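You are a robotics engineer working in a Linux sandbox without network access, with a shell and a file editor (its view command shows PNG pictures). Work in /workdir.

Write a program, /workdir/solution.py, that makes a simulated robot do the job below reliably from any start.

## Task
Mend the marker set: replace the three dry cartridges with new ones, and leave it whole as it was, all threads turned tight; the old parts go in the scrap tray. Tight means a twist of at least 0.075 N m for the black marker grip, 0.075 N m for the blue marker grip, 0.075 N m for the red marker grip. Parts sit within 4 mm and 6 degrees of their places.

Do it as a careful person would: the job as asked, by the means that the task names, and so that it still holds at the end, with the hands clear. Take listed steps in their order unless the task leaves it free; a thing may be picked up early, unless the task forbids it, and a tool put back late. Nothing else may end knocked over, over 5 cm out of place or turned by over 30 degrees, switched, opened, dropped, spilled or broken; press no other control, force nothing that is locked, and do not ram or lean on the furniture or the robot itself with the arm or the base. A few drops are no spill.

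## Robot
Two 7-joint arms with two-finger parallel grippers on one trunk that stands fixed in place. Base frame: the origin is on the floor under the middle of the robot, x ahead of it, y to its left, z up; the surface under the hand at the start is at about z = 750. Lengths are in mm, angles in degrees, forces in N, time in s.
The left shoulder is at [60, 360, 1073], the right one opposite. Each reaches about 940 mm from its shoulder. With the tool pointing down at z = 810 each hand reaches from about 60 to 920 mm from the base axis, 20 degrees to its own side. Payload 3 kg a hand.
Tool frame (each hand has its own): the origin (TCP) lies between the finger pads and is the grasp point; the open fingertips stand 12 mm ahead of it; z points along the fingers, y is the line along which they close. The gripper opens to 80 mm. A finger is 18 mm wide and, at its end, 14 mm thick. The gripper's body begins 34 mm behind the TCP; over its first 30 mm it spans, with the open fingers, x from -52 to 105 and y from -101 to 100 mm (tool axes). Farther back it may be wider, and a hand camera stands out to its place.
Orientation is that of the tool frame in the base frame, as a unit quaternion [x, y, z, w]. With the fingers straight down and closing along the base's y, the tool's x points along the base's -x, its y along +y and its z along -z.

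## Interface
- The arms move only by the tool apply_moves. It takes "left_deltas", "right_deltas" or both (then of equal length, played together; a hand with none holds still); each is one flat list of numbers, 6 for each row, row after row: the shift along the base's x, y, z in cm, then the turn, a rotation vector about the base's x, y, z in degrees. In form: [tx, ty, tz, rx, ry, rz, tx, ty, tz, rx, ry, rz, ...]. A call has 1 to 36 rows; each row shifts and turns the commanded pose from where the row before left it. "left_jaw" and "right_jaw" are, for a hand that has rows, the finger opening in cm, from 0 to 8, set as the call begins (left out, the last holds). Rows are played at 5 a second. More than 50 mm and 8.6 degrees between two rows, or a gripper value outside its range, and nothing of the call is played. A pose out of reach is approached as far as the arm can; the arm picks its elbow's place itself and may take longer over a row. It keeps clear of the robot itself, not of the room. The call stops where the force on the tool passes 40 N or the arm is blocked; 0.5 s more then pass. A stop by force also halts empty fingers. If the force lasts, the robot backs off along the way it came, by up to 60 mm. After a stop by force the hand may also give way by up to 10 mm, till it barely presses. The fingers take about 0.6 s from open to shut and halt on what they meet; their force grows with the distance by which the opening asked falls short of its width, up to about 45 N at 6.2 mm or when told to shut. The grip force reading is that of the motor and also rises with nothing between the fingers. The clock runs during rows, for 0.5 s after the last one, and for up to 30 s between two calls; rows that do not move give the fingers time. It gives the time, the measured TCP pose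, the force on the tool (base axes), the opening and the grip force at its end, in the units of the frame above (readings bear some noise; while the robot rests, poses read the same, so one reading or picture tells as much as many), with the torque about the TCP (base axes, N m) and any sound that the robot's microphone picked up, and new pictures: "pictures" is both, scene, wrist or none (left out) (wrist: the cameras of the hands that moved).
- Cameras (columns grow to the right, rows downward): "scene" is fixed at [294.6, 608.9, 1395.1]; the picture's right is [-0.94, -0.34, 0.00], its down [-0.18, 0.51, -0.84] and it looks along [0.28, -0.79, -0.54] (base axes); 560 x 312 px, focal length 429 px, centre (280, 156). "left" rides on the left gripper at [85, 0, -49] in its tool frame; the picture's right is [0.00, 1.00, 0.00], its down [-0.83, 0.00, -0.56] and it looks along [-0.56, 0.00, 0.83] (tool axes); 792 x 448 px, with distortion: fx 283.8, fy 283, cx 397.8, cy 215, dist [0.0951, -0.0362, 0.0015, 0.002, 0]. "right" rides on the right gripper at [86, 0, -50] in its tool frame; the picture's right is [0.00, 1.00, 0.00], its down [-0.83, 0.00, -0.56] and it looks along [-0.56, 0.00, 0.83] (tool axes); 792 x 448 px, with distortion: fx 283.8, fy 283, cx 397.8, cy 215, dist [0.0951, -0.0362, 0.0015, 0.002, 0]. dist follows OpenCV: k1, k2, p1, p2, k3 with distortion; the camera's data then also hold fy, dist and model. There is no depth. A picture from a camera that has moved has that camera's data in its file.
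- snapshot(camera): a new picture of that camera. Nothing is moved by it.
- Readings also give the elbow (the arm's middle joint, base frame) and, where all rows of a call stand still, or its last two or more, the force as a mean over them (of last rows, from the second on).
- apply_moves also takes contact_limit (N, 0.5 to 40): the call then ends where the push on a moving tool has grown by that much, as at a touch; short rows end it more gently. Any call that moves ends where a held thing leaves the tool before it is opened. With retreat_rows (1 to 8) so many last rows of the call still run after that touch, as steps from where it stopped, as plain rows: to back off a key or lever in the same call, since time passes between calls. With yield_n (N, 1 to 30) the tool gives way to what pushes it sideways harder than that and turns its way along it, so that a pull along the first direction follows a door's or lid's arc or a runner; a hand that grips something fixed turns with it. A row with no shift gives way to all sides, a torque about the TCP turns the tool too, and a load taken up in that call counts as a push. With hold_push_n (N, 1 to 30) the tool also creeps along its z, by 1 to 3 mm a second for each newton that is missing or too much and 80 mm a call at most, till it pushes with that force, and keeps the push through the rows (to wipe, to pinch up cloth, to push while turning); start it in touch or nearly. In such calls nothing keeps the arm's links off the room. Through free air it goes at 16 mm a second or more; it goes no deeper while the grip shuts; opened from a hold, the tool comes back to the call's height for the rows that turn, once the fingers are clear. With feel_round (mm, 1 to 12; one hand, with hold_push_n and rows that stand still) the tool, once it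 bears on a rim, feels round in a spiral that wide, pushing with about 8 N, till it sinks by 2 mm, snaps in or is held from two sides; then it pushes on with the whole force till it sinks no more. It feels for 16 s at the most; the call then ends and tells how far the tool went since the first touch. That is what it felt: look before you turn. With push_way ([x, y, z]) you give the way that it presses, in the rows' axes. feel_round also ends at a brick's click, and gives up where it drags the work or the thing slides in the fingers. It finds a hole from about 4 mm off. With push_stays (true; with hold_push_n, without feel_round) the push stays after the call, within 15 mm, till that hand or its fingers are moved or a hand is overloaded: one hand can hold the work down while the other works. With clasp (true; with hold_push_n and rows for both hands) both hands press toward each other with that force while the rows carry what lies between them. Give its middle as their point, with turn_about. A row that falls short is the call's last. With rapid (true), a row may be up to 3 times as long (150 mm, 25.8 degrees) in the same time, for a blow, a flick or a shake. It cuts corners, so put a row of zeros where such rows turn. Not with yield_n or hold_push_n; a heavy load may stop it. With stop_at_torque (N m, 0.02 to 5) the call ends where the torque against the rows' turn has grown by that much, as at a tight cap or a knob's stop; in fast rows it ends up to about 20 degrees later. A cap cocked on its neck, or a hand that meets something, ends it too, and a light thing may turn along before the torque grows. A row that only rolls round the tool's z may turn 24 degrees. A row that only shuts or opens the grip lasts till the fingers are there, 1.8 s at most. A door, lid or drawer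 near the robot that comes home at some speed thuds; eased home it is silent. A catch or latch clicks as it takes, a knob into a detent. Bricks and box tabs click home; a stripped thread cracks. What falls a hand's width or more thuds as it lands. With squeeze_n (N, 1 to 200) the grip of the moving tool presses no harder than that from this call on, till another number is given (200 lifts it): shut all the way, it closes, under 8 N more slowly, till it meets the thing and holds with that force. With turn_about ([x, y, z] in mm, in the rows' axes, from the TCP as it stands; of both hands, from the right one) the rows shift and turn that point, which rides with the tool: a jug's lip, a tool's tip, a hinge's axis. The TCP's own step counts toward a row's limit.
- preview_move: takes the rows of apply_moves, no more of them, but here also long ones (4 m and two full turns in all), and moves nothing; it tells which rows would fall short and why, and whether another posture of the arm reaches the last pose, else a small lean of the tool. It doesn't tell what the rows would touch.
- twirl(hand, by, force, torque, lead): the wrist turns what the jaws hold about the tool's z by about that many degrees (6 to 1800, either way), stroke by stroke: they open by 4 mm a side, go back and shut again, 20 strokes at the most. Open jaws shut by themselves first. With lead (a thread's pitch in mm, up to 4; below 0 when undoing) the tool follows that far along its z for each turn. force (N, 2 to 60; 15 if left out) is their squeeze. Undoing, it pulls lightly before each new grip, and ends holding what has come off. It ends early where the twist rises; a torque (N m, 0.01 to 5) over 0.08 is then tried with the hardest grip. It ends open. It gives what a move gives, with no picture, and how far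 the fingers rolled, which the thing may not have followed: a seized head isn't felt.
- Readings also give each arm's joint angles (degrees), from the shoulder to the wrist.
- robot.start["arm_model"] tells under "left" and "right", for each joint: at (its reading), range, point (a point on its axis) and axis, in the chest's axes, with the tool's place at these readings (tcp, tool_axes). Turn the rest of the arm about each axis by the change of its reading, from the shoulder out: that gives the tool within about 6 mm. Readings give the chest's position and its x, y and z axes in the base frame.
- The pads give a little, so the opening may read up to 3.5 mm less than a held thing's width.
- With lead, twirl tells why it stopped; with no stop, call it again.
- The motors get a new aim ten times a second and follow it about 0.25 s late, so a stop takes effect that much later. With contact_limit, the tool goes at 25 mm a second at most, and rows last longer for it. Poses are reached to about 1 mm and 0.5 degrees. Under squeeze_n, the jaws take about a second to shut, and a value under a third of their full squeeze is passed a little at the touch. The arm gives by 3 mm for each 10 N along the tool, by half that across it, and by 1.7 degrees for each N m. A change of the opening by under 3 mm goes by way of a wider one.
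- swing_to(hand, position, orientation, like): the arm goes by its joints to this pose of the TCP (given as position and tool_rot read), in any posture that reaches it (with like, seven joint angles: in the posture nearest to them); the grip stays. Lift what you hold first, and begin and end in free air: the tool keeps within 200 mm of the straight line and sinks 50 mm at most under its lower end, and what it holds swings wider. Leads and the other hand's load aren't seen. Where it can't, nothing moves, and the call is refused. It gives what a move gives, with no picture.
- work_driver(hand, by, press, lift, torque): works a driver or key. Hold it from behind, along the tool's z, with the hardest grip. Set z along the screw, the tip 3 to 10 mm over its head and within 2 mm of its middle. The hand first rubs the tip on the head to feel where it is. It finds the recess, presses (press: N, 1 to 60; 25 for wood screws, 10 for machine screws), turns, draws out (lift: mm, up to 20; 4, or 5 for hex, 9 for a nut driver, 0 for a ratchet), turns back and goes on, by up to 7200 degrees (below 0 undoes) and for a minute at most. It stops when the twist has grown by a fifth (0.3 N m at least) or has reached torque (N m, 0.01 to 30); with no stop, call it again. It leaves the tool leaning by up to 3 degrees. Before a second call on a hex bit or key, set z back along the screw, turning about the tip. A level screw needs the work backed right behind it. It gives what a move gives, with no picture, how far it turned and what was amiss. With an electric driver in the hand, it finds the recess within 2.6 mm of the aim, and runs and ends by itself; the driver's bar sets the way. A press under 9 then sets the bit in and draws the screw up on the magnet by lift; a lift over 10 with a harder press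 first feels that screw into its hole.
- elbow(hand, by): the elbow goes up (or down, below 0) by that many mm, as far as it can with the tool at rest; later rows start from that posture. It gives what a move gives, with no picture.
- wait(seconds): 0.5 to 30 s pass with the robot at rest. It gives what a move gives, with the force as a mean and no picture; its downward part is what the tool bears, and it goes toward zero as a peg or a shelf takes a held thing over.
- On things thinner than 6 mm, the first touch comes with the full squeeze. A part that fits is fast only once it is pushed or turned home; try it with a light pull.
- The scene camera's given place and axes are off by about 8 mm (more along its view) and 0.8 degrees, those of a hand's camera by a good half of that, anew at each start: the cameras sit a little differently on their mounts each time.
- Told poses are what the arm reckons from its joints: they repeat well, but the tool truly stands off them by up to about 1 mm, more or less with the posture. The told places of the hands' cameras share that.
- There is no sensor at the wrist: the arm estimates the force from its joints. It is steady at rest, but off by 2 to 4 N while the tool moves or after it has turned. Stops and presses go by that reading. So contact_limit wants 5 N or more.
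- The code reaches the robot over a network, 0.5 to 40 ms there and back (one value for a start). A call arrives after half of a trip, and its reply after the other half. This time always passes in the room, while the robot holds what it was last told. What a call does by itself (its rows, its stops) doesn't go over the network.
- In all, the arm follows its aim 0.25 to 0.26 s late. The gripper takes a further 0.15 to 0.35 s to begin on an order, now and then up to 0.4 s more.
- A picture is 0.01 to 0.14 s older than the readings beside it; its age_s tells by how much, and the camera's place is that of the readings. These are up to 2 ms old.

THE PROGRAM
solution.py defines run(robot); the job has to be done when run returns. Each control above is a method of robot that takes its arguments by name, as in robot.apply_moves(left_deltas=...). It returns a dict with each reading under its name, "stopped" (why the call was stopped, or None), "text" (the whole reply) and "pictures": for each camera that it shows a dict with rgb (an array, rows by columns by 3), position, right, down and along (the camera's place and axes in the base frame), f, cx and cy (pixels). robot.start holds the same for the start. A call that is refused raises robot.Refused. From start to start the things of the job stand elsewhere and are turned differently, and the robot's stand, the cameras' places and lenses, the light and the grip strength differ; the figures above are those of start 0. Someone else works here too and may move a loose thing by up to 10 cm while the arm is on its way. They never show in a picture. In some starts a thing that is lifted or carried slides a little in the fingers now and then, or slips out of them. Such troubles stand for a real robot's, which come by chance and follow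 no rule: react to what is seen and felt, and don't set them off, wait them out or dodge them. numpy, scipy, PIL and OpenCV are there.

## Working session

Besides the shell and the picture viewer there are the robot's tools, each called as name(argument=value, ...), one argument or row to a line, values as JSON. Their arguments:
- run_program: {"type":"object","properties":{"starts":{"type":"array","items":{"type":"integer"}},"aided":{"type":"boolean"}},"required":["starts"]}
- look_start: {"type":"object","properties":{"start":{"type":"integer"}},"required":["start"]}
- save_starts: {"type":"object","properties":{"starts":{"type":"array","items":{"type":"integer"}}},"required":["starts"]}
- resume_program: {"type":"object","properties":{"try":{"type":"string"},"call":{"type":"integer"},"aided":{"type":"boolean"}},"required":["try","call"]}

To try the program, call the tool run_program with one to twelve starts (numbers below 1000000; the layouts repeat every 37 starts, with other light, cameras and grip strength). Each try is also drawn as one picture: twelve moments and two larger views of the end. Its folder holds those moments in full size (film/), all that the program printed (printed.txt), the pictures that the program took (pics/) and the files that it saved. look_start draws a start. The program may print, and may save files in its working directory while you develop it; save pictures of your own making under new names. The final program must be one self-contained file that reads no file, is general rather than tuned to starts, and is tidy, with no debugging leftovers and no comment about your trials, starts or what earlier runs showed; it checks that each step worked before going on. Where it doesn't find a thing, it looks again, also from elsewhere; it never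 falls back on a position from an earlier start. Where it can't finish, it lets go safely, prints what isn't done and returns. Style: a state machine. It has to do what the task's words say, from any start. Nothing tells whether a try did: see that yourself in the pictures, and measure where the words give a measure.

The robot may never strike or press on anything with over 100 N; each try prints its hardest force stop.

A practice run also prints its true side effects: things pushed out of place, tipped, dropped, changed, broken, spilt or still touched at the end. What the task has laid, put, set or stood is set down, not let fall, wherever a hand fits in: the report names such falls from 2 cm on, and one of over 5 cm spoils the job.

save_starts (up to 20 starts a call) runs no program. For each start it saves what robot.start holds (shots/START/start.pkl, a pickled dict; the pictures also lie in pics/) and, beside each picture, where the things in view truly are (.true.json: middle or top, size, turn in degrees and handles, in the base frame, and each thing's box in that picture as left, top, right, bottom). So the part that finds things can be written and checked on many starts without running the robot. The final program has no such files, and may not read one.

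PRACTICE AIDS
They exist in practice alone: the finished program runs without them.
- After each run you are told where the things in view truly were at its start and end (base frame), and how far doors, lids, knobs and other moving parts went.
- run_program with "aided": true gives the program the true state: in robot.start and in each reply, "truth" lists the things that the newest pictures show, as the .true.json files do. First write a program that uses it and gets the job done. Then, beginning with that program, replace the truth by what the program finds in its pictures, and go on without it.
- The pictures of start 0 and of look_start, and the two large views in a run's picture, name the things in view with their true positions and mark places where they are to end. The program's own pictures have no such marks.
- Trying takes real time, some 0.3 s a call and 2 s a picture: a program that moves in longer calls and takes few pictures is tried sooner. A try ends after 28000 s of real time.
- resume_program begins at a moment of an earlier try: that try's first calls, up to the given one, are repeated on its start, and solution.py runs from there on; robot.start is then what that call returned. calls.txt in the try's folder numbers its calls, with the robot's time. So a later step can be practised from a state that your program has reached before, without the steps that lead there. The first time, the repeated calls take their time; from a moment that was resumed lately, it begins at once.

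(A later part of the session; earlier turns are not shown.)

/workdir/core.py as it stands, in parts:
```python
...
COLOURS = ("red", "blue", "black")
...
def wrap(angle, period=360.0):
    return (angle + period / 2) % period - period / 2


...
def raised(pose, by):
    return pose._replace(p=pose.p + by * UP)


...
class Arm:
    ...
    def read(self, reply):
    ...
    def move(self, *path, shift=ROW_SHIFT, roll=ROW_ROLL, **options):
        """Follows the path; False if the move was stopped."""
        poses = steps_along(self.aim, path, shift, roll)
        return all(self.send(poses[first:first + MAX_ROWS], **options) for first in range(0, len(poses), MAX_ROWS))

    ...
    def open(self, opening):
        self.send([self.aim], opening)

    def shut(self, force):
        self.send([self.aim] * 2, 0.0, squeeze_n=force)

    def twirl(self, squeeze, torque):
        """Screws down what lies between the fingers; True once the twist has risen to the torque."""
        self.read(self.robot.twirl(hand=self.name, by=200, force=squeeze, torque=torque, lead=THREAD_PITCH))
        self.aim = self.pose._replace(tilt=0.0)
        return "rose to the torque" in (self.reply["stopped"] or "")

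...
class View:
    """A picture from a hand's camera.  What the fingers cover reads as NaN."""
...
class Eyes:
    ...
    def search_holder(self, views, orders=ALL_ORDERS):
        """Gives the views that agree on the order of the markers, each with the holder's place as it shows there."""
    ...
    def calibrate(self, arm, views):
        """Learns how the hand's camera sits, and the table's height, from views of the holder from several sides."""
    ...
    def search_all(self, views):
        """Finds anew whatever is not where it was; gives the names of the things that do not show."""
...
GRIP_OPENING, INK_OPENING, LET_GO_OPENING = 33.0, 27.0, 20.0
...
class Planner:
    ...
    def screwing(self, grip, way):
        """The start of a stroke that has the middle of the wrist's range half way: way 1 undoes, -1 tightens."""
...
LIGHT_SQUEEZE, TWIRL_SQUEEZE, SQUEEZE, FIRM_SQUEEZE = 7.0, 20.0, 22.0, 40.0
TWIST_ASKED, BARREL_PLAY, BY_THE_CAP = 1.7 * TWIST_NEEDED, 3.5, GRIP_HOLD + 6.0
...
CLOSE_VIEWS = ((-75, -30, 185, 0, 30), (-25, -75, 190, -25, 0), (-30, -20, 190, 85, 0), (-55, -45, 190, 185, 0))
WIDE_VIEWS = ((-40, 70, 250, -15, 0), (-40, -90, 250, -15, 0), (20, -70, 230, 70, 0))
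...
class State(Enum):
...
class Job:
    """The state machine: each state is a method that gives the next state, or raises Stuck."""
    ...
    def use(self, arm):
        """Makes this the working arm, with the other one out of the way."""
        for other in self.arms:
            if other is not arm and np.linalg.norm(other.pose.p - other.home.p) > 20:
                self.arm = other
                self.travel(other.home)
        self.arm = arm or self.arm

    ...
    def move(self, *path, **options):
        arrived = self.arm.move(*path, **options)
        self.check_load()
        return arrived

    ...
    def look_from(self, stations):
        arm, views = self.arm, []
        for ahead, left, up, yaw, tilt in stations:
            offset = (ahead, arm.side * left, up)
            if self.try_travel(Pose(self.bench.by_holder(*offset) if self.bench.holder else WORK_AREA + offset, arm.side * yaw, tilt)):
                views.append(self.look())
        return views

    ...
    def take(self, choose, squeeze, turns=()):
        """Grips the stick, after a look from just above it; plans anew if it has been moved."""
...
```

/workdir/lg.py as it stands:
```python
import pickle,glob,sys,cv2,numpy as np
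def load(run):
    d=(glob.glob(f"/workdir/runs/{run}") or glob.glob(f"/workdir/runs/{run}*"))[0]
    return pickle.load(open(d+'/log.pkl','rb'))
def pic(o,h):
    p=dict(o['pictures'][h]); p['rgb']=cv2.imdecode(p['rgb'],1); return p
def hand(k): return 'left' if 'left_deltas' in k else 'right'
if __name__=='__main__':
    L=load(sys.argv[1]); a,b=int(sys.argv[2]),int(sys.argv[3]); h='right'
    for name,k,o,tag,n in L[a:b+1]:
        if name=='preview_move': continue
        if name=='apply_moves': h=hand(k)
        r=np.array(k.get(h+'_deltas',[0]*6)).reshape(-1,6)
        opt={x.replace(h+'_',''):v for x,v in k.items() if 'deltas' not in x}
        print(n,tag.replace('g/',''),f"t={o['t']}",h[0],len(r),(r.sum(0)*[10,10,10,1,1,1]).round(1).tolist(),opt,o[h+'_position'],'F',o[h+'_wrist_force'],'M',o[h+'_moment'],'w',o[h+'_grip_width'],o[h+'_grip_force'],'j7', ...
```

```bash
cd /workdir && grep -lE "BREAKAWAY" runs/*/printed.txt runs/*/*/printed.txt 2>/dev/null; for f in $(grep -lE "BREAKAWAY" runs/*/printed.txt); do echo == $f; cut -c1-220 $f | head -40; done; ls runs | grep -v "^02" | grep -vE "^01[2-9]"; python3 - <<'EOF'
import pickle,glob,os,numpy as np,sys
from lg import *
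np.set_printoptions(precision=1,suppress=True)
# holder fits before/after each tighten, in dev runs
import collections
R=collections.defaultdict(list)
for d in sorted(glob.glob('runs/019_*')+glob.glob('runs/020_*')+glob.glob('runs/023_*')):
    L=load(os.path.basename(d)); tw=[(o.get('fingers rolled'),o.get('strokes')) for name,k,o,t,n in L if name=='twirl']
    g=[o[hand(k)+'_grip_force'] for name,k,o,t,n in L if t.endswith('tighten/screw') and k.get('squeeze_n')]
    print(d[-8:],tw,round(np.mean(g),1))
EOF
```

```text
runs/013_start0/printed.txt
runs/013_start12/printed.txt
runs/013_start19/printed.txt
runs/013_start3/printed.txt
runs/013_start6/printed.txt
runs/013_start7/printed.txt
== runs/013_start0/printed.txt
SURVEY  #0 t=0
   see blue grip barrel off [0.  0.  0.1] tilt 0 yaw -90.0 z [823.0, 884.0]
  BREAKAWAY at 12 11.2 (25.0, -84.0, [575.0, -5.0, 767.0], -90.0)
  free sq 22/21.4 tq 0.1 stopped False after 36 deg  rest diff 0.00 -0.01
  #56 t=77.9 blue:survey stopped in row 5 (right hand): the torque grew by the amount asked; the commanded pose is now the measured one  p=[579.0, -5.0, 862.3] w=21.1
  free sq 22/22.1 tq 0.1 stopped True after 10 deg  rest diff 0.03 0.00
  free sq 22/21.8 tq 0.15 stopped False after 36 deg  rest diff 0.03 0.01
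  free sq 22/21.6 tq 0.15 stopped False after 36 deg  rest diff 0.01 0.05
  tightened (0.0, -96.0, [575.0, -5.0, 767.0], -90.0)
  #97 t=130.4 blue:survey stopped in row 4 (right hand): the held thing left the tool; the commanded pose is now the measured one  p=[578.7, -4.9, 862.1] w=21.4
  BREAKAWAY at 12 11.4 (26.0, -84.0, [575.0, -5.0, 767.0], -90.0)
  tightened (0.0, -96.0, [575.0, -5.0, 767.0], -90.0)
  #128 t=172.2 blue:survey stopped in row 2 (right hand): the torque grew by the amount asked; the commanded pose is now the measured one  p=[578.9, -5.4, 862.8] w=21.1
  tight sq 24/21.9 tq 0.1 stopped True after 1 deg  rest diff 0.06 0.01
  #140 t=184.3 blue:survey stopped in row 3 (right hand): the torque grew by the amount asked; the commanded pose is now the measured one  p=[578.9, -5.8, 862.8] w=21.1
  tight sq 24/21.9 tq 0.15 stopped True after 2 deg  rest diff -0.01 0.02
  #152 t=196.0 blue:survey stopped in row 3 (right hand): the torque grew by the amount asked; the commanded pose is now the measured one  p=[579.2, -6.0, 862.9] w=21.1
  tight sq 24/21.8 tq 0.15 stopped True after 2 deg  rest diff -0.01 0.03
  #164 t=208.4 blue:survey stopped in row 3 (right hand): the torque grew by the amount asked; the commanded pose is now the measured one  p=[579.2, -6.1, 862.9] w=21.1
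  tight sq 24/22.1 tq 0.2 stopped True after 4 deg  rest diff 0.01 0.02
  after tests (0.0, -94.0, [575.0, -5.0, 767.0], -90.0)
  #174 t=232.4 blue:survey the twist at the wrist rose to the torque asked for ['fingers rolled: 39.0', 'strokes: 2'] p=[578.7, -6.1, 862.8] w=34.3
  twirl 15.099999999999994 the twist at the wrist rose to the torque asked for 39.0 2 (0.0, -93.0, [575.0, -5.0, 767.0], -90.0)
  BREAKAWAY at 12 10.8 (27.0, -85.0, [575.0, -5.0, 767.0], -90.0)
calls 205 robot time 277.2 real 297 cpu 2
== runs/013_start12/printed.txt
SURVEY  #0 t=0
   see blue grip barrel off [0.  0.  0.1] tilt 0 yaw -90.0 z [823.0, 884.0]
  #8 t=10.8 blue:survey/take/feel stopped in row 4 (right hand): TOUCH  p=[729.5, -54.7, 884.3] w=32.8
  #10 t=13.7 blue:survey/take/feel stopped in row 8 (right hand): TOUCH  p=[729.4, -55.0, 876.3] w=32.8
  BREAKAWAY at 12 12.0 (16.0, -84.0, [725.0, -55.0, 767.0], -90.0)
  #48 t=67.8 blue:survey stopped in row 10 (right hand): the torque grew by the amount asked; the commanded pose is now the measured one  p=[729.6, -54.9, 861.6] w=21.4
  free sq 22/20.6 tq 0.1 stopped True after 26 deg  rest diff 0.01 -0.01
  #60 t=82.2 blue:survey stopped in row 7 (right hand): the torque grew by the amount asked; the commanded pose is now the measured one  p=[729.4, -55.0, 861.6] w=21.4
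  free sq 22/20.6 tq 0.1 stopped True after 18 deg  rest diff -0.04 -0.02
  free sq 22/20.3 tq 0.15 stopped False after 36 deg  rest diff -0.01 0.01
  free sq 22/20.3 tq 0.15 stopped False after 36 deg  rest diff 0.01 0.00
  tightened (0.0, -96.0, [725.0, -55.0, 767.0], -90.0)
  BREAKAWAY at 12 12.8 (17.0, -84.0, [725.0, -55.0, 767.0], -90.0)
  tightened (0.0, -96.0, [725.0, -55.0, 767.0], -90.0)
  #132 t=172.9 blue:survey stopped in row 2 (right hand): the torque grew by the amount asked; the commanded pose is now the measured one  p=[729.5, -55.6, 862.1] w=21.4
  tight sq 24/25.8 tq 0.1 stopped True after 1 deg  rest diff -0.02 -0.02
  #144 t=184.5 blue:survey stopped in row 3 (right hand): the torque grew by the amount asked; the commanded pose is now the measured one  p=[729.4, -56.0, 861.9] w=21.4
  tight sq 24/26.6 tq 0.15 stopped True after 3 deg  rest diff -0.00 0.00
  #156 t=196.1 blue:survey stopped in row 3 (right hand): the torque grew by the amount asked; the commanded pose is now the measured one  p=[729.3, -56.1, 861.8] w=21.4
  tight sq 24/25.8 tq 0.15 stopped True after 4 deg  rest diff 0.00 -0.01
  #168 t=207.8 blue:survey stopped in row 3 (right hand): the torque grew by the amount asked; the commanded pose is now the measured one  p=[729.3, -56.2, 861.8] w=21.4
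  tight sq 24/25.9 tq 0.2 stopped True after 3 deg  rest diff 0.03 0.02
  after tests (0.0, -94.0, [725.0, -55.0, 767.0], -90.0)
  #178 t=229.2 blue:survey the twist at the wrist rose to the torque asked for ['fingers rolled: 2.0', 'strokes: 2'] p=[728.9, -56.1, 861.9] w=33.5
  twirl 12.899999999999977 the twist at the wrist rose to the torque asked for 2.0 2 (0.0, -92.0, [725.0, -55.0, 767.0], -90.0)
  BREAKAWAY at 12 13.2 (16.0, -84.0, [725.0, -55.0, 767.0], -90.0)
calls 209 robot time 270.1 real 314 cpu 2
== runs/013_start19/printed.txt
SURVEY  #0 t=0
   see blue grip barrel off [0.  0.  0.1] tilt 0 yaw -90.0 z [823.0, 884.0]
  BREAKAWAY at 15 15.2 (31.0, -85.0, [725.0, 95.0, 767.0], -90.0)
  free sq 22/20.2 tq 0.1 stopped False after 36 deg  rest diff 0.12 0.13
  free sq 22/20.3 tq 0.1 stopped False after 36 deg  rest diff 0.05 0.01
  free sq 22/21.1 tq 0.15 stopped False after 36 deg  rest diff -0.00 0.02
  #85 t=109.2 blue:survey stopped in row 3 (left hand): the torque grew by the amount asked; the commanded pose is now the measured one  p=[729.6, 94.7, 862.1] w=21.4
  free sq 22/20.0 tq 0.15 stopped True after 6 deg  rest diff 0.07 0.11
  tightened (0.0, -95.0, [725.0, 95.0, 767.0], -90.0)
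  BREAKAWAY at 12 12.5 (30.0, -85.0, [725.0, 95.0, 767.0], -90.0)
  tightened (0.0, -96.0, [725.0, 95.0, 767.0], -90.0)
  #133 t=168.5 blue:survey stopped in row 2 (left hand): the torque grew by the amount asked; the commanded pose is now the measured one  p=[729.3, 94.9, 862.6] w=21.0
  tight sq 24/25.8 tq 0.1 stopped True after 1 deg  rest diff -0.02 0.08
  #145 t=180.1 blue:survey stopped in row 3 (left hand): the torque grew by the amount asked; the commanded pose is now the measured one  p=[729.2, 94.8, 862.5] w=21.0
  tight sq 24/25.9 tq 0.15 stopped True after 3 deg  rest diff -0.04 -0.06
  #157 t=191.9 blue:survey stopped in row 4 (left hand): the torque grew by the amount asked; the commanded pose is now the measured one  p=[729.0, 94.6, 862.3] w=21.1
  tight sq 24/25.5 tq 0.15 stopped True after 6 deg  rest diff -0.08 -0.04
  #169 t=203.3 blue:survey stopped in row 3 (left hand): the torque grew by the amount asked; the commanded pose is now the measured one  p=[729.0, 94.9, 862.2] w=21.0
  tight sq 24/26.4 tq 0.2 stopped True after 2 deg  rest diff -0.03 -0.01
  after tests (0.0, -94.0, [725.0, 95.0, 767.0], -90.0)
  #179 t=224.6 blue:survey the twist at the wrist rose to the torque asked for ['fingers rolled: 12.0', 'strokes: 2'] p=[380.1, -420.1, 1099.9] w=79.9
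  twirl 12.599999999999994 the twist at the wrist rose to the torque asked for 12.0 2 (0.0, -94.0, [725.0, 95.0, 767.0], -90.0)
  BREAKAWAY at 15 15.5 (31.0, -85.0, [725.0, 95.0, 767.0], -90.0)
calls 215 robot time 270.6 real 322 cpu 2
== runs/013_start3/printed.txt
SURVEY  #0 t=0
   see blue grip barrel off [0.  0.  0.1] tilt 0 yaw -90.0 z [823.0, 884.0]
  BREAKAWAY at 5 6.1 (7.0, -84.0, [675.0, -55.0, 767.0], -90.0)
  #29 t=41.7 blue:survey stopped in row 6 (right hand): the torque grew by the amount asked; the commanded pose is now the measured one  p=[678.7, -55.3, 862.4] w=21.1
  free sq 22/22.2 tq 0.1 stopped True after 14 deg  rest diff 0.00 0.01
  #41 t=56.3 blue:survey stopped in row 12 (right hand): the torque grew by the amount asked; the commanded pose is now the measured one  p=[678.9, -55.3, 862.5] w=21.4
  free sq 22/22.5 tq 0.1 stopped True after 34 deg  rest diff 0.07 0.07
  #53 t=70.4 blue:survey stopped in row 10 (right hand): the torque grew by the amount asked; the commanded pose is now the measured one  p=[678.8, -55.7, 863.0] w=21.4
  free sq 22/21.9 tq 0.15 stopped True after 25 deg  rest diff -0.09 0.00
  #65 t=84.7 blue:survey stopped in row 10 (right hand): the torque grew by the amount asked; the commanded pose is now the measured one  p=[678.7, -55.5, 863.1] w=21.4
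  free sq 22/21.2 tq 0.15 stopped True after 24 deg  rest diff -0.06 -0.04
  tightened (0.0, -96.0, [675.0, -55.0, 767.0], -90.0)
  BREAKAWAY at 3 4.5 (5.0, -84.0, [675.0, -55.0, 767.0], -90.0)
  tightened (0.0, -96.0, [675.0, -55.0, 767.0], -90.0)
  #93 t=121.8 blue:survey stopped in row 2 (right hand): the torque grew by the amount asked; the commanded pose is now the measured one  p=[679.0, -55.8, 863.5] w=21.4
  tight sq 24/22.0 tq 0.1 stopped True after 1 deg  rest diff 0.02 0.05
  #105 t=133.7 blue:survey stopped in row 2 (right hand): the torque grew by the amount asked; the commanded pose is now the measured one  p=[679.0, -55.8, 863.4] w=21.4
  tight sq 24/21.8 tq 0.15 stopped True after 2 deg  rest diff -0.10 -0.05
  #117 t=146.1 blue:survey stopped in row 2 (right hand): the torque grew by the amount asked; the commanded pose is now the measured one  p=[679.0, -55.7, 863.5] w=21.4
  tight sq 24/21.4 tq 0.15 stopped True after 1 deg  rest diff 0.16 0.09
  #129 t=158.2 blue:survey stopped in row 2 (right hand): the torque grew by the amount asked; the commanded pose is now the measured one  p=[679.0, -55.7, 863.5] w=21.4
  tight sq 24/21.5 tq 0.2 stopped True after 1 deg  rest diff -0.08 -0.02
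  after tests (0.0, -95.0, [675.0, -55.0, 767.0], -90.0)
  #139 t=180.4 blue:survey the twist at the wrist rose to the torque asked for ['fingers rolled: 2.0', 'strokes: 2'] p=[678.9, -55.5, 863.1] w=33.7
  twirl 12.900000000000006 the twist at the wrist rose to the torque asked for 2.0 2 (0.0, -94.0, [675.0, -55.0, 767.0], -90.0)
  BREAKAWAY at 12 11.2 (18.0, -84.0, [675.0, -55.0, 767.0], -90.0)
calls 170 robot time 222.1 real 251 cpu 2
== runs/013_start6/printed.txt
SURVEY  #0 t=0
   see blue grip barrel off [0.  0.  0.1] tilt 0 yaw -90.0 z [823.0, 884.0]
  BREAKAWAY at 9 8.9 (12.0, -84.0, [725.0, -105.0, 767.0], -90.0)
  free sq 22/18.7 tq 0.1 stopped False after 36 deg  rest diff -0.02 0.02
  free sq 22/19.2 tq 0.1 stopped False after 36 deg  rest diff 0.00 -0.02
  #63 t=87.2 blue:survey stopped in row 9 (right hand): the torque grew by the amount asked; the commanded pose is now the measured one  p=[728.7, -105.2, 861.8] w=21.1
  free sq 22/18.8 tq 0.15 stopped True after 24 deg  rest diff 0.00 0.01
  #75 t=99.8 blue:survey stopped in row 3 (right hand): the torque grew by the amount asked; the commanded pose is now the measured one  p=[728.5, -104.9, 861.6] w=21.3
  free sq 22/22.9 tq 0.15 stopped True after 6 deg  rest diff 0.12 0.07
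  tightened (0.0, -96.0, [725.0, -105.0, 767.0], -90.0)
  BREAKAWAY at 9 9.3 (12.0, -84.0, [725.0, -105.0, 767.0], -90.0)
  tightened (0.0, -97.0, [725.0, -105.0, 767.0], -90.0)
  #118 t=155.8 blue:survey stopped in row 2 (right hand): the torque grew by the amount asked; the commanded pose is now the measured one  p=[728.7, -105.1, 861.2] w=21.6
  tight sq 24/20.9 tq 0.1 stopped True after 1 deg  rest diff -0.00 0.00
  #130 t=169.1 blue:survey stopped in row 7 (right hand): the torque grew by the amount asked; the commanded pose is now the measured one  p=[728.8, -105.2, 861.4] w=21.1
  tight sq 24/20.9 tq 0.15 stopped True after 15 deg  rest diff -0.03 -0.04
  #142 t=181.4 blue:survey stopped in row 3 (right hand): the torque grew by the amount asked; the commanded pose is now the measured one  p=[728.9, -105.4, 861.3] w=21.6
  tight sq 24/21.5 tq 0.15 stopped True after 3 deg  rest diff -0.02 -0.00
  #154 t=193.7 blue:survey stopped in row 3 (right hand): the torque grew by the amount asked; the commanded pose is now the measured one  p=[728.9, -105.5, 861.3] w=21.6
  tight sq 24/20.2 tq 0.2 stopped True after 3 deg  rest diff -0.01 -0.01
  after tests (0.0, -94.0, [725.0, -105.0, 767.0], -90.0)
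  #164 t=214.5 blue:survey the twist at the wrist rose to the torque asked for ['fingers rolled: 2.0', 'strokes: 2'] p=[729.0, -105.4, 861.8] w=33.7
  twirl 11.900000000000006 the twist at the wrist rose to the torque asked for 2.0 2 (0.0, -92.0, [725.0, -105.0, 767.0], -90.0)
  BREAKAWAY at 9 9.6 (12.0, -84.0, [725.0, -105.0, 767.0], -90.0)
calls 190 robot time 250.1 real 293 cpu 2
== runs/013_start7/printed.txt
SURVEY  #0 t=0
   see blue grip barrel off [0.  0.  0.1] tilt 0 yaw -90.0 z [823.0, 884.0]
  BREAKAWAY at 15 13.5 (23.0, -84.0, [625.0, 45.0, 767.0], -90.0)
  free sq 22/19.5 tq 0.1 stopped False after 36 deg  rest diff 0.07 0.08
  free sq 22/19.9 tq 0.1 stopped False after 36 deg  rest diff 0.06 0.06
  free sq 22/19.2 tq 0.15 stopped False after 36 deg  rest diff 0.12 0.08
  free sq 22/19.5 tq 0.15 stopped False after 36 deg  rest diff 0.10 0.05
  tightened (0.0, -96.0, [625.0, 45.0, 767.0], -90.0)
  BREAKAWAY at 15 12.9 (23.0, -84.0, [625.0, 45.0, 767.0], -90.0)
  tightened (0.0, -96.0, [625.0, 45.0, 767.0], -90.0)
  tight sq 24/19.6 tq 0.1 stopped False after 36 deg  rest diff 0.25 0.21
  #150 t=196.2 blue:survey stopped in row 3 (left hand): the torque grew by the amount asked; the commanded pose is now the measured one  p=[628.7, 44.7, 862.1] w=21.3
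  tight sq 24/22.9 tq 0.15 stopped True after 4 deg  rest diff -0.00 0.00
  tight sq 24/19.6 tq 0.15 stopped False after 36 deg  rest diff 0.12 0.12
  #174 t=226.5 blue:survey stopped in row 12 (left hand): the torque grew by the amount asked; the commanded pose is now the measured one  p=[628.4, 45.0, 862.4] w=21.3
  tight sq 24/20.5 tq 0.2 stopped True after 31 deg  rest diff 0.03 0.03
  after tests (0.0, -95.0, [625.0, 45.0, 767.0], -90.0)
  #184 t=248.8 blue:survey the twist at the wrist rose to the torque asked for ['fingers rolled: 2.0', 'strokes: 2'] p=[379.3, -419.5, 1100.2] w=80.1
  twirl 13.100000000000023 the twist at the wrist rose to the torque asked for 2.0 2 (0.0, -93.0, [625.0, 45.0, 767.0], -90.0)
  BREAKAWAY at 15 13.6 (23.0, -85.0, [625.0, 45.0, 767.0], -90.0)
calls 220 robot time 299.3 real 334 cpu 2
003_start0
004_start0
005_start0
006_start0
007_start0
008_start0
009_start0
010_start0
011_start0
_start63 [(2.0, 2), (2.0, 2), (2.0, 2)] 20.2
_start74 [(2.0, 2), (18.0, 2), (12.0, 2)] 20.8
_start78 [(2.0, 2), (12.0, 2), (2.0, 2)] 19.5
_start79 [(2.0, 2), (2.0, 2), (2.0, 2)] 19.6
_start80 [(9.0, 2), (3.0, 2), (1.0, 2)] 19.0
_start81 [(22.0, 2), (2.0, 2), (2.0, 2)] 19.9
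_start82 [(9.0, 2), (2.0, 2), (9.0, 2)] 19.3
_start83 [(22.0, 2), (2.0, 2), (3.0, 2)] 22.0
_start84 [(2.0, 2), (2.0, 2), (2.0, 2)] 19.8
_start85 [(2.0, 2), (2.0, 2), (2.0, 2)] 19.3
_start86 [(2.0, 2), (22.0, 2), (2.0, 2)] 21.7
_start87 [(9.0, 2), (2.0, 2), (2.0, 2)] 19.8
_start49 [(12.0, 2), (9.0, 2), (2.0, 2)] 19.2
_start50 [(3.0, 2), (2.0, 2), (2.0, 2)] 22.3
_start51 [(3.0, 2), (2.0, 2), (2.0, 2)] 19.8
_start52 [(2.0, 2), (2.0, 2), (2.0, 2)] 19.8
_start53 [(3.0, 2), (2.0, 2), (2.0, 2)] 20.8
_start54 [(2.0, 2), (18.0, 2), (2.0, 2)] 19.9
_start55 [(18.0, 2), (2.0, 2), (18.0, 2)] 17.7
_start56 [(2.0, 2), (2.0, 2), (2.0, 2)] 20.3
_start57 [(9.0, 2), (2.0, 2), (12.0, 2)] 20.5
_start58 [(9.0, 2), (3.0, 2), (2.0, 2)] 20.3
_start59 [(2.0, 2), (2.0, 2), (2.0, 2)] 22.9
_start60 [(18.0, 2), (2.0, 2), (2.0, 2)] 19.6
start100 [(2.0, 2), (2.0, 2), (2.0, 2)] 23.1
start127 [(2.0, 2), (2.0, 2), (2.0, 2)] 20.2
start130 [(2.0, 2), (3.0, 2), (2.0, 2)] 18.7
_start94 [(23.0, 2), (20.0, 2), (2.0, 2)] 19.7
_start96 [(2.0, 2), (2.0, 2), (9.0, 2)] 19.6
_start99 [(9.0, 2), (18.0, 2), (18.0, 2)] 18.6
```

```bash
cd /workdir && cat > src/exp_drag.py <<'EOF'


def survey(self):
    views = [View(self.robot.start["pictures"][arm.name], arm) for arm in self.arms]
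    self.eyes.search_holder(views)
    for arm in self.arms:
        self.use(arm)
        self.eyes.calibrate(arm, self.look_from(CLOSE_VIEWS))
    self.eyes.search_all(self.look_from(WIDE_VIEWS))
    self.surveyed = True
    last = []

    def grab(grip, squeeze, what):
        self.take(lambda: self.plan.screwing(grip, -1), squeeze, turns=(-120.0, -240.0))
        h = self.bench.holder
        T = {t["name"]: t for _, _, o, _, _ in self.robot.log[-12:] for t in o.get("truth") or []}
        if last:
            print(f"  {what:22s} {self.arm.name[0]} d {np.round(h.p - last[0].p, 1)[:2]} yaw {h.yaw - last[0].yaw:5.2f}  truth", [T.get(f"{c} marker barrel", {}).get("centre", [0])[0] for c in COLOURS],
                  "rel", wrap(T[f"{grip.marker.colour} marker grip"]["yaw"] - T[f"{grip.marker.colour} marker barrel"]["yaw"]), "barrel", T[f"{grip.marker.colour} marker barrel"]["yaw"])
        last[:] = [h]
        return self.arm, self.arm.aim

    def leave():
        self.arm.open(GRIP_OPENING)
        self.move(raised(self.arm.aim, 58.0))

    what = ""
    for marker in self.bench.markers[::-1]:
        grip = self.stick = marker.grip
        print(marker.colour)
        for squeeze in (22.0, 9.0):
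            arm, first = grab(grip, 5.0, what)
            arm.open(GRIP_OPENING); arm.move(first._replace(yaw=first.yaw - 210.0)); arm.shut(FIRM_SQUEEZE); arm.move(raised(first, 1.1)); leave()
            arm, first = grab(grip, squeeze, "loosen")
            arm.move(raised(first, -1.1)._replace(yaw=first.yaw - 260.0)); g = arm.reply[arm.name + "_grip_force"]; leave()
            arm, first = grab(grip, 3.0, f"stroke {squeeze} ({g})")
            arm.open(GRIP_OPENING); arm.move(first._replace(yaw=first.yaw - 130.0))
            ok = arm.twirl(TWIRL_SQUEEZE, TWIST_ASKED); what = f"twirl {ok} {arm.reply.get('fingers rolled')}"; leave()
    grab(grip, 3.0, what); leave()
    return State.END
Job.survey = survey
EOF
cat core.py src/dev_log.py src/exp_drag.py > solution.py && python3 -c "import ast;ast.parse(open('solution.py').read())"
```

```text
(no output)
```

run_program(
  starts=[36,100],
  aided=true,
)

```text
start 36: the program ran to its end; ended at 631 s after 346 calls; force stops 0; side effects: none; picture: runs/025_start36/film.png
truly, at the start (base frame, mm): black marker barrel middle [679.0, -47.0, 792.0], turned -90.0 degrees; ink cartridge middle [766.0, -89.0, 802.0], turned -114.0 degrees; blue marker barrel middle [679.0, -105.0, 792.0], turned -90.0 degrees; ink cartridge middle [801.0, -10.0, 802.0], turned -114.0 degrees; red marker barrel middle [679.0, -163.0, 792.0], turned -90.0 degrees; ink cartridge middle [784.0, -50.0, 802.0], turned -114.0 degrees; black marker grip middle [679.0, -47.0, 854.0], turned -90.0 degrees; black marker cap middle [679.0, -47.0, 876.0], turned -90.0 degrees; blue marker grip middle [679.0, -105.0, 854.0], turned -90.0 degrees; blue marker cap middle [679.0, -105.0, 876.0], turned -90.0 degrees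; red marker grip middle [679.0, -163.0, 854.0], turned -90.0 degrees; red marker cap middle [679.0, -163.0, 876.0], turned -90.0 degrees; scrap tray top [789.0, -251.0, 754.0], turned -91.0 degrees; refill holder middle [675.0, -105.0, 767.0], turned -90.0 degrees; cartridge holder middle [796.0, -55.0, 765.0], turned -114.0 degrees
truly, at the end (base frame, mm): black marker barrel middle [679.0, -47.0, 792.0], turned -93.0 degrees; ink cartridge middle [766.0, -89.0, 802.0], turned -114.0 degrees; blue marker barrel middle [679.0, -105.0, 792.0], turned -93.0 degrees; ink cartridge middle [801.0, -10.0, 802.0], turned -114.0 degrees; red marker barrel middle [678.0, -163.0, 792.0], turned -94.0 degrees; ink cartridge middle [784.0, -50.0, 802.0], turned -114.0 degrees; black marker grip middle [679.0, -47.0, 854.0], turned -93.0 degrees; black marker cap middle [679.0, -47.0, 876.0], turned -93.0 degrees; blue marker grip middle [679.0, -105.0, 854.0], turned -93.0 degrees; blue marker cap middle [679.0, -105.0, 876.0], turned -93.0 degrees; red marker grip middle [678.0, -163.0, 854.0], turned -94.0 degrees; red marker cap middle [678.0, -163.0, 876.0], turned -94.0 degrees; scrap tray top [789.0, -251.0, 754.0], turned -91.0 degrees; refill holder middle [675.0, -105.0, 767.0], turned -90.0 degrees; scrap tray middle [789.0, -251.0, 761.0], turned -91.0 degrees; cartridge holder middle [796.0, -55.0, 765.0], turned -114.0 degrees
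black
  loosen                 r d [-0.1  0. ] yaw -0.00  truth [679.0, 679.0, 679.0] rel -154.0 barrel -86.0
  stroke 22.0 (19.7)     r d [0.2 0. ] yaw -0.04  truth [679.0, 679.0, 679.0] rel 0.0 barrel -95.0
  twirl True 3.0         r d [-0.1  0.1] yaw -0.06  truth [679.0, 679.0, 679.0] rel 0.0 barrel -93.0
  loosen                 r d [-0.1 -0.1] yaw  0.03  truth [679.0, 679.0, 679.0] rel -156.0 barrel -87.0
  stroke 9.0 (9.8)       r d [0.3 0.1] yaw  0.01  truth [679.0, 679.0, 679.0] rel 0.0 barrel -95.0
blue
  twirl True 2.0         r d [-0.5 -0.1] yaw -0.07  truth [679.0, 679.0, 679.0] rel 0.0 barrel -90.0
  loosen                 r d [-0.1  0.1] yaw  0.19  truth [679.0, 679.0, 679.0] rel -155.0 barrel -86.0
  stroke 22.0 (19.7)     r d [ 0.  -0.1] yaw -0.09  truth [679.0, 679.0, 679.0] rel 0.0 barrel -95.0
  twirl True 2.0         r d [0.  0.1] yaw  0.02  truth [679.0, 679.0, 679.0] rel 0.0 barrel -93.0
  loosen                 r d [-0.1 -0.1] yaw -0.08  truth [679.0, 679.0, 679.0] rel -156.0 barrel -86.0
  stroke 9.0 (10.4)      r d [-0.1 -0. ] yaw  0.01  truth [679.0, 679.0, 679.0] rel 0.0 barrel -95.0
red
  twirl True 2.0         r d [-0.3 -0. ] yaw  0.01  truth [679.0, 679.0, 679.0] rel 0.0 barrel -90.0
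  loosen                 r d [-0.1 -0. ] yaw -0.23  truth [679.0, 679.0, 679.0] rel -156.0 barrel -85.0
  stroke 22.0 (20.6)     r d [-0.3  0.1] yaw -0.11  truth [678.0, 679.0, 679.0] rel 0.0 barrel -96.0
  twirl True 2.0         r d [0.1 0.1] yaw -0.07  truth [678.0, 679.0, 679.0] rel 0.0 barrel -94.0
  loosen                 r d [-0.1 -0.1] yaw  0.10  truth [678.0, 679.0, 679.0] rel -154.0 barrel -90.0
  stroke 9.0 (9.5)       r d [0. 0.] yaw -0.17  truth [678.0, 679.0, 679.0] rel 0.0 barrel -95.0
  twirl True 2.0         r d [-0.1  0. ] yaw  0.09  truth [678.0, 679.0, 679.0] rel 0.0 barrel -94.0
red marker: its dry cartridge is not in the tray, it has no new cartridge
blue marker: its dry cartridge is not in the tray, it has no new cartridge
black marker: its dry cartridge is not in the tray, it has no new cartridge
calls 346 robot time 631.4 real 1098 cpu 32

start 100: the program ran to its end; ended at 620 s after 345 calls; force stops 0; side effects: none; picture: runs/025_start100/film.png
truly, at the start (base frame, mm): black marker barrel middle [729.0, 53.0, 792.0], turned -90.0 degrees; ink cartridge middle [814.0, 57.0, 802.0], turned -78.0 degrees; blue marker barrel middle [729.0, -5.0, 792.0], turned -90.0 degrees; ink cartridge middle [795.0, 141.0, 802.0], turned -78.0 degrees; red marker barrel middle [729.0, -63.0, 792.0], turned -90.0 degrees; ink cartridge middle [805.0, 99.0, 802.0], turned -78.0 degrees; black marker grip middle [729.0, 53.0, 854.0], turned -90.0 degrees; black marker cap middle [729.0, 53.0, 876.0], turned -90.0 degrees; blue marker grip middle [729.0, -5.0, 854.0], turned -90.0 degrees; blue marker cap middle [729.0, -5.0, 876.0], turned -90.0 degrees; red marker grip middle [729.0, -63.0, 854.0], turned -90.0 degrees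; red marker cap middle [729.0, -63.0, 876.0], turned -90.0 degrees; scrap tray top [813.0, -174.0, 754.0], turned -90.0 degrees
truly, at the end (base frame, mm): black marker barrel middle [730.0, 53.0, 792.0], turned -94.0 degrees; ink cartridge middle [814.0, 57.0, 802.0], turned -78.0 degrees; blue marker barrel middle [729.0, -5.0, 792.0], turned -94.0 degrees; ink cartridge middle [795.0, 141.0, 802.0], turned -78.0 degrees; red marker barrel middle [729.0, -63.0, 792.0], turned -94.0 degrees; ink cartridge middle [805.0, 99.0, 802.0], turned -78.0 degrees; black marker grip middle [730.0, 53.0, 854.0], turned -94.0 degrees; black marker cap middle [730.0, 53.0, 876.0], turned -94.0 degrees; blue marker grip middle [729.0, -5.0, 854.0], turned -94.0 degrees; blue marker cap middle [729.0, -5.0, 876.0], turned -94.0 degrees; red marker grip middle [729.0, -63.0, 854.0], turned -94.0 degrees; red marker cap middle [729.0, -63.0, 876.0], turned -94.0 degrees; scrap tray top [813.0, -174.0, 754.0], turned -90.0 degrees; refill holder middle [725.0, -5.0, 767.0], turned -91.0 degrees; scrap tray middle [813.0, -174.0, 761.0], turned -90.0 degrees; cartridge holder middle [818.0, 102.0, 765.0], turned -78.0 degrees
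black
  loosen                 l d [ 0.1 -0. ] yaw -0.04  truth [729.0, 729.0, 729.0] rel -155.0 barrel -87.0
  stroke 22.0 (23.3)     l d [ 0.6 -0.4] yaw -0.64  truth [729.0, 730.0, 730.0] rel 0.0 barrel -94.0
  twirl True 12.0        l d [-0.1  0. ] yaw  0.11  truth [729.0, 730.0, 730.0] rel 0.0 barrel -93.0
  loosen                 l d [0.  0.1] yaw -0.01  truth [729.0, 730.0, 730.0] rel -156.0 barrel -86.0
  stroke 9.0 (7.6)       l d [ 0.1 -0.1] yaw -0.04  truth [729.0, 730.0, 730.0] rel 3.0 barrel -94.0
blue
  twirl True 2.0         r d [-0.3  1. ] yaw  0.28  truth [729.0, 730.0, 730.0] rel 0.0 barrel -91.0
  loosen                 r d [-0.  -0.1] yaw  0.06  truth [729.0, 730.0, 730.0] rel -154.0 barrel -87.0
  stroke 22.0 (23.1)     r d [0.  0.1] yaw -0.05  truth [729.0, 730.0, 730.0] rel -1.0 barrel -95.0
  twirl True 2.0         r d [-0.  -0.1] yaw  0.01  truth [729.0, 730.0, 730.0] rel 0.0 barrel -94.0
  loosen                 r d [-0.   0.1] yaw  0.00  truth [729.0, 729.0, 730.0] rel -158.0 barrel -87.0
  stroke 9.0 (8.6)       r d [-0. -0.] yaw -0.00  truth [729.0, 730.0, 730.0] rel 1.0 barrel -95.0
red
  twirl True 2.0         r d [-0.1  0.1] yaw  0.04  truth [729.0, 730.0, 730.0] rel 0.0 barrel -90.0
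  loosen                 r d [ 0.1 -0. ] yaw -0.00  truth [729.0, 730.0, 730.0] rel -155.0 barrel -86.0
  stroke 22.0 (23.1)     r d [-0.1 -0. ] yaw -0.05  truth [729.0, 730.0, 730.0] rel 0.0 barrel -95.0
  twirl True 3.0         r d [ 0.1 -0. ] yaw  0.01  truth [729.0, 730.0, 730.0] rel 0.0 barrel -93.0
  loosen                 r d [-0. -0.] yaw  0.05  truth [729.0, 730.0, 730.0] rel -154.0 barrel -91.0
  stroke 9.0 (8.9)       r d [-0.1  0.2] yaw -0.11  truth [729.0, 730.0, 730.0] rel 1.0 barrel -95.0
  twirl True 2.0         r d [-0.2 -0.1] yaw -0.06  truth [729.0, 729.0, 730.0] rel 0.0 barrel -94.0
red marker: its dry cartridge is not in the tray, it has no new cartridge
blue marker: its dry cartridge is not in the tray, it has no new cartridge
black marker: its dry cartridge is not in the tray, it has no new cartridge
calls 345 robot time 620.1 real 1081 cpu 36
```

```bash
cd /workdir && cp solution_final_024.py solution.py && md5sum solution.py solution_final_024.py && wc -l solution.py && ls && ls runs | tail -20
```

```text
fe444789cdb4b4057b5003f6d5a8b700  solution.py
fe444789cdb4b4057b5003f6d5a8b700  solution_final_024.py
1720 solution.py
aimerr.py
base.py
build.sh
cal
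cam0.py
core.py
ed.py
fl.py
layouts.py
lg.py
mont.py
pics
pp.sh
runs
sh.py
shots
show.py
solution.py
solution_dev_015.py
solution_dev_016.py
solution_dev_019.py
solution_dev_020.py
solution_final_024.py
solution_truth_014.py
src
src_014
src_016
src_019
src_020
src_022
src_023
start0
t_94.py
t_96.py
t_aim.py
t_band.py
t_cal.py
t_cal2.py
t_cal3.py
t_dbg.py
t_errs.py
t_fit.py
t_flip.py
t_flip2.py
t_geo.py
t_held.py
t_held2.py
t_hook.py
t_insp.py
t_lanes.py
t_local.py
t_lost.py
t_map.py
t_margin.py
t_ov.py
t_plan.py
t_relay.py
t_replay.py
t_search.py
t_show.py
t_sup.py
t_sup_show.py
t_survey.py
t_table.py
t_tray.py
t_x.py
tab.py
v
vt.py
022_start98
022_start99
023_start100
023_start127
023_start130
023_start94
023_start96
023_start99
024_start27
024_start28
024_start29
024_start30
024_start31
024_start32
024_start33
024_start34
024_start35
024_start36
025_start100
025_start36
```

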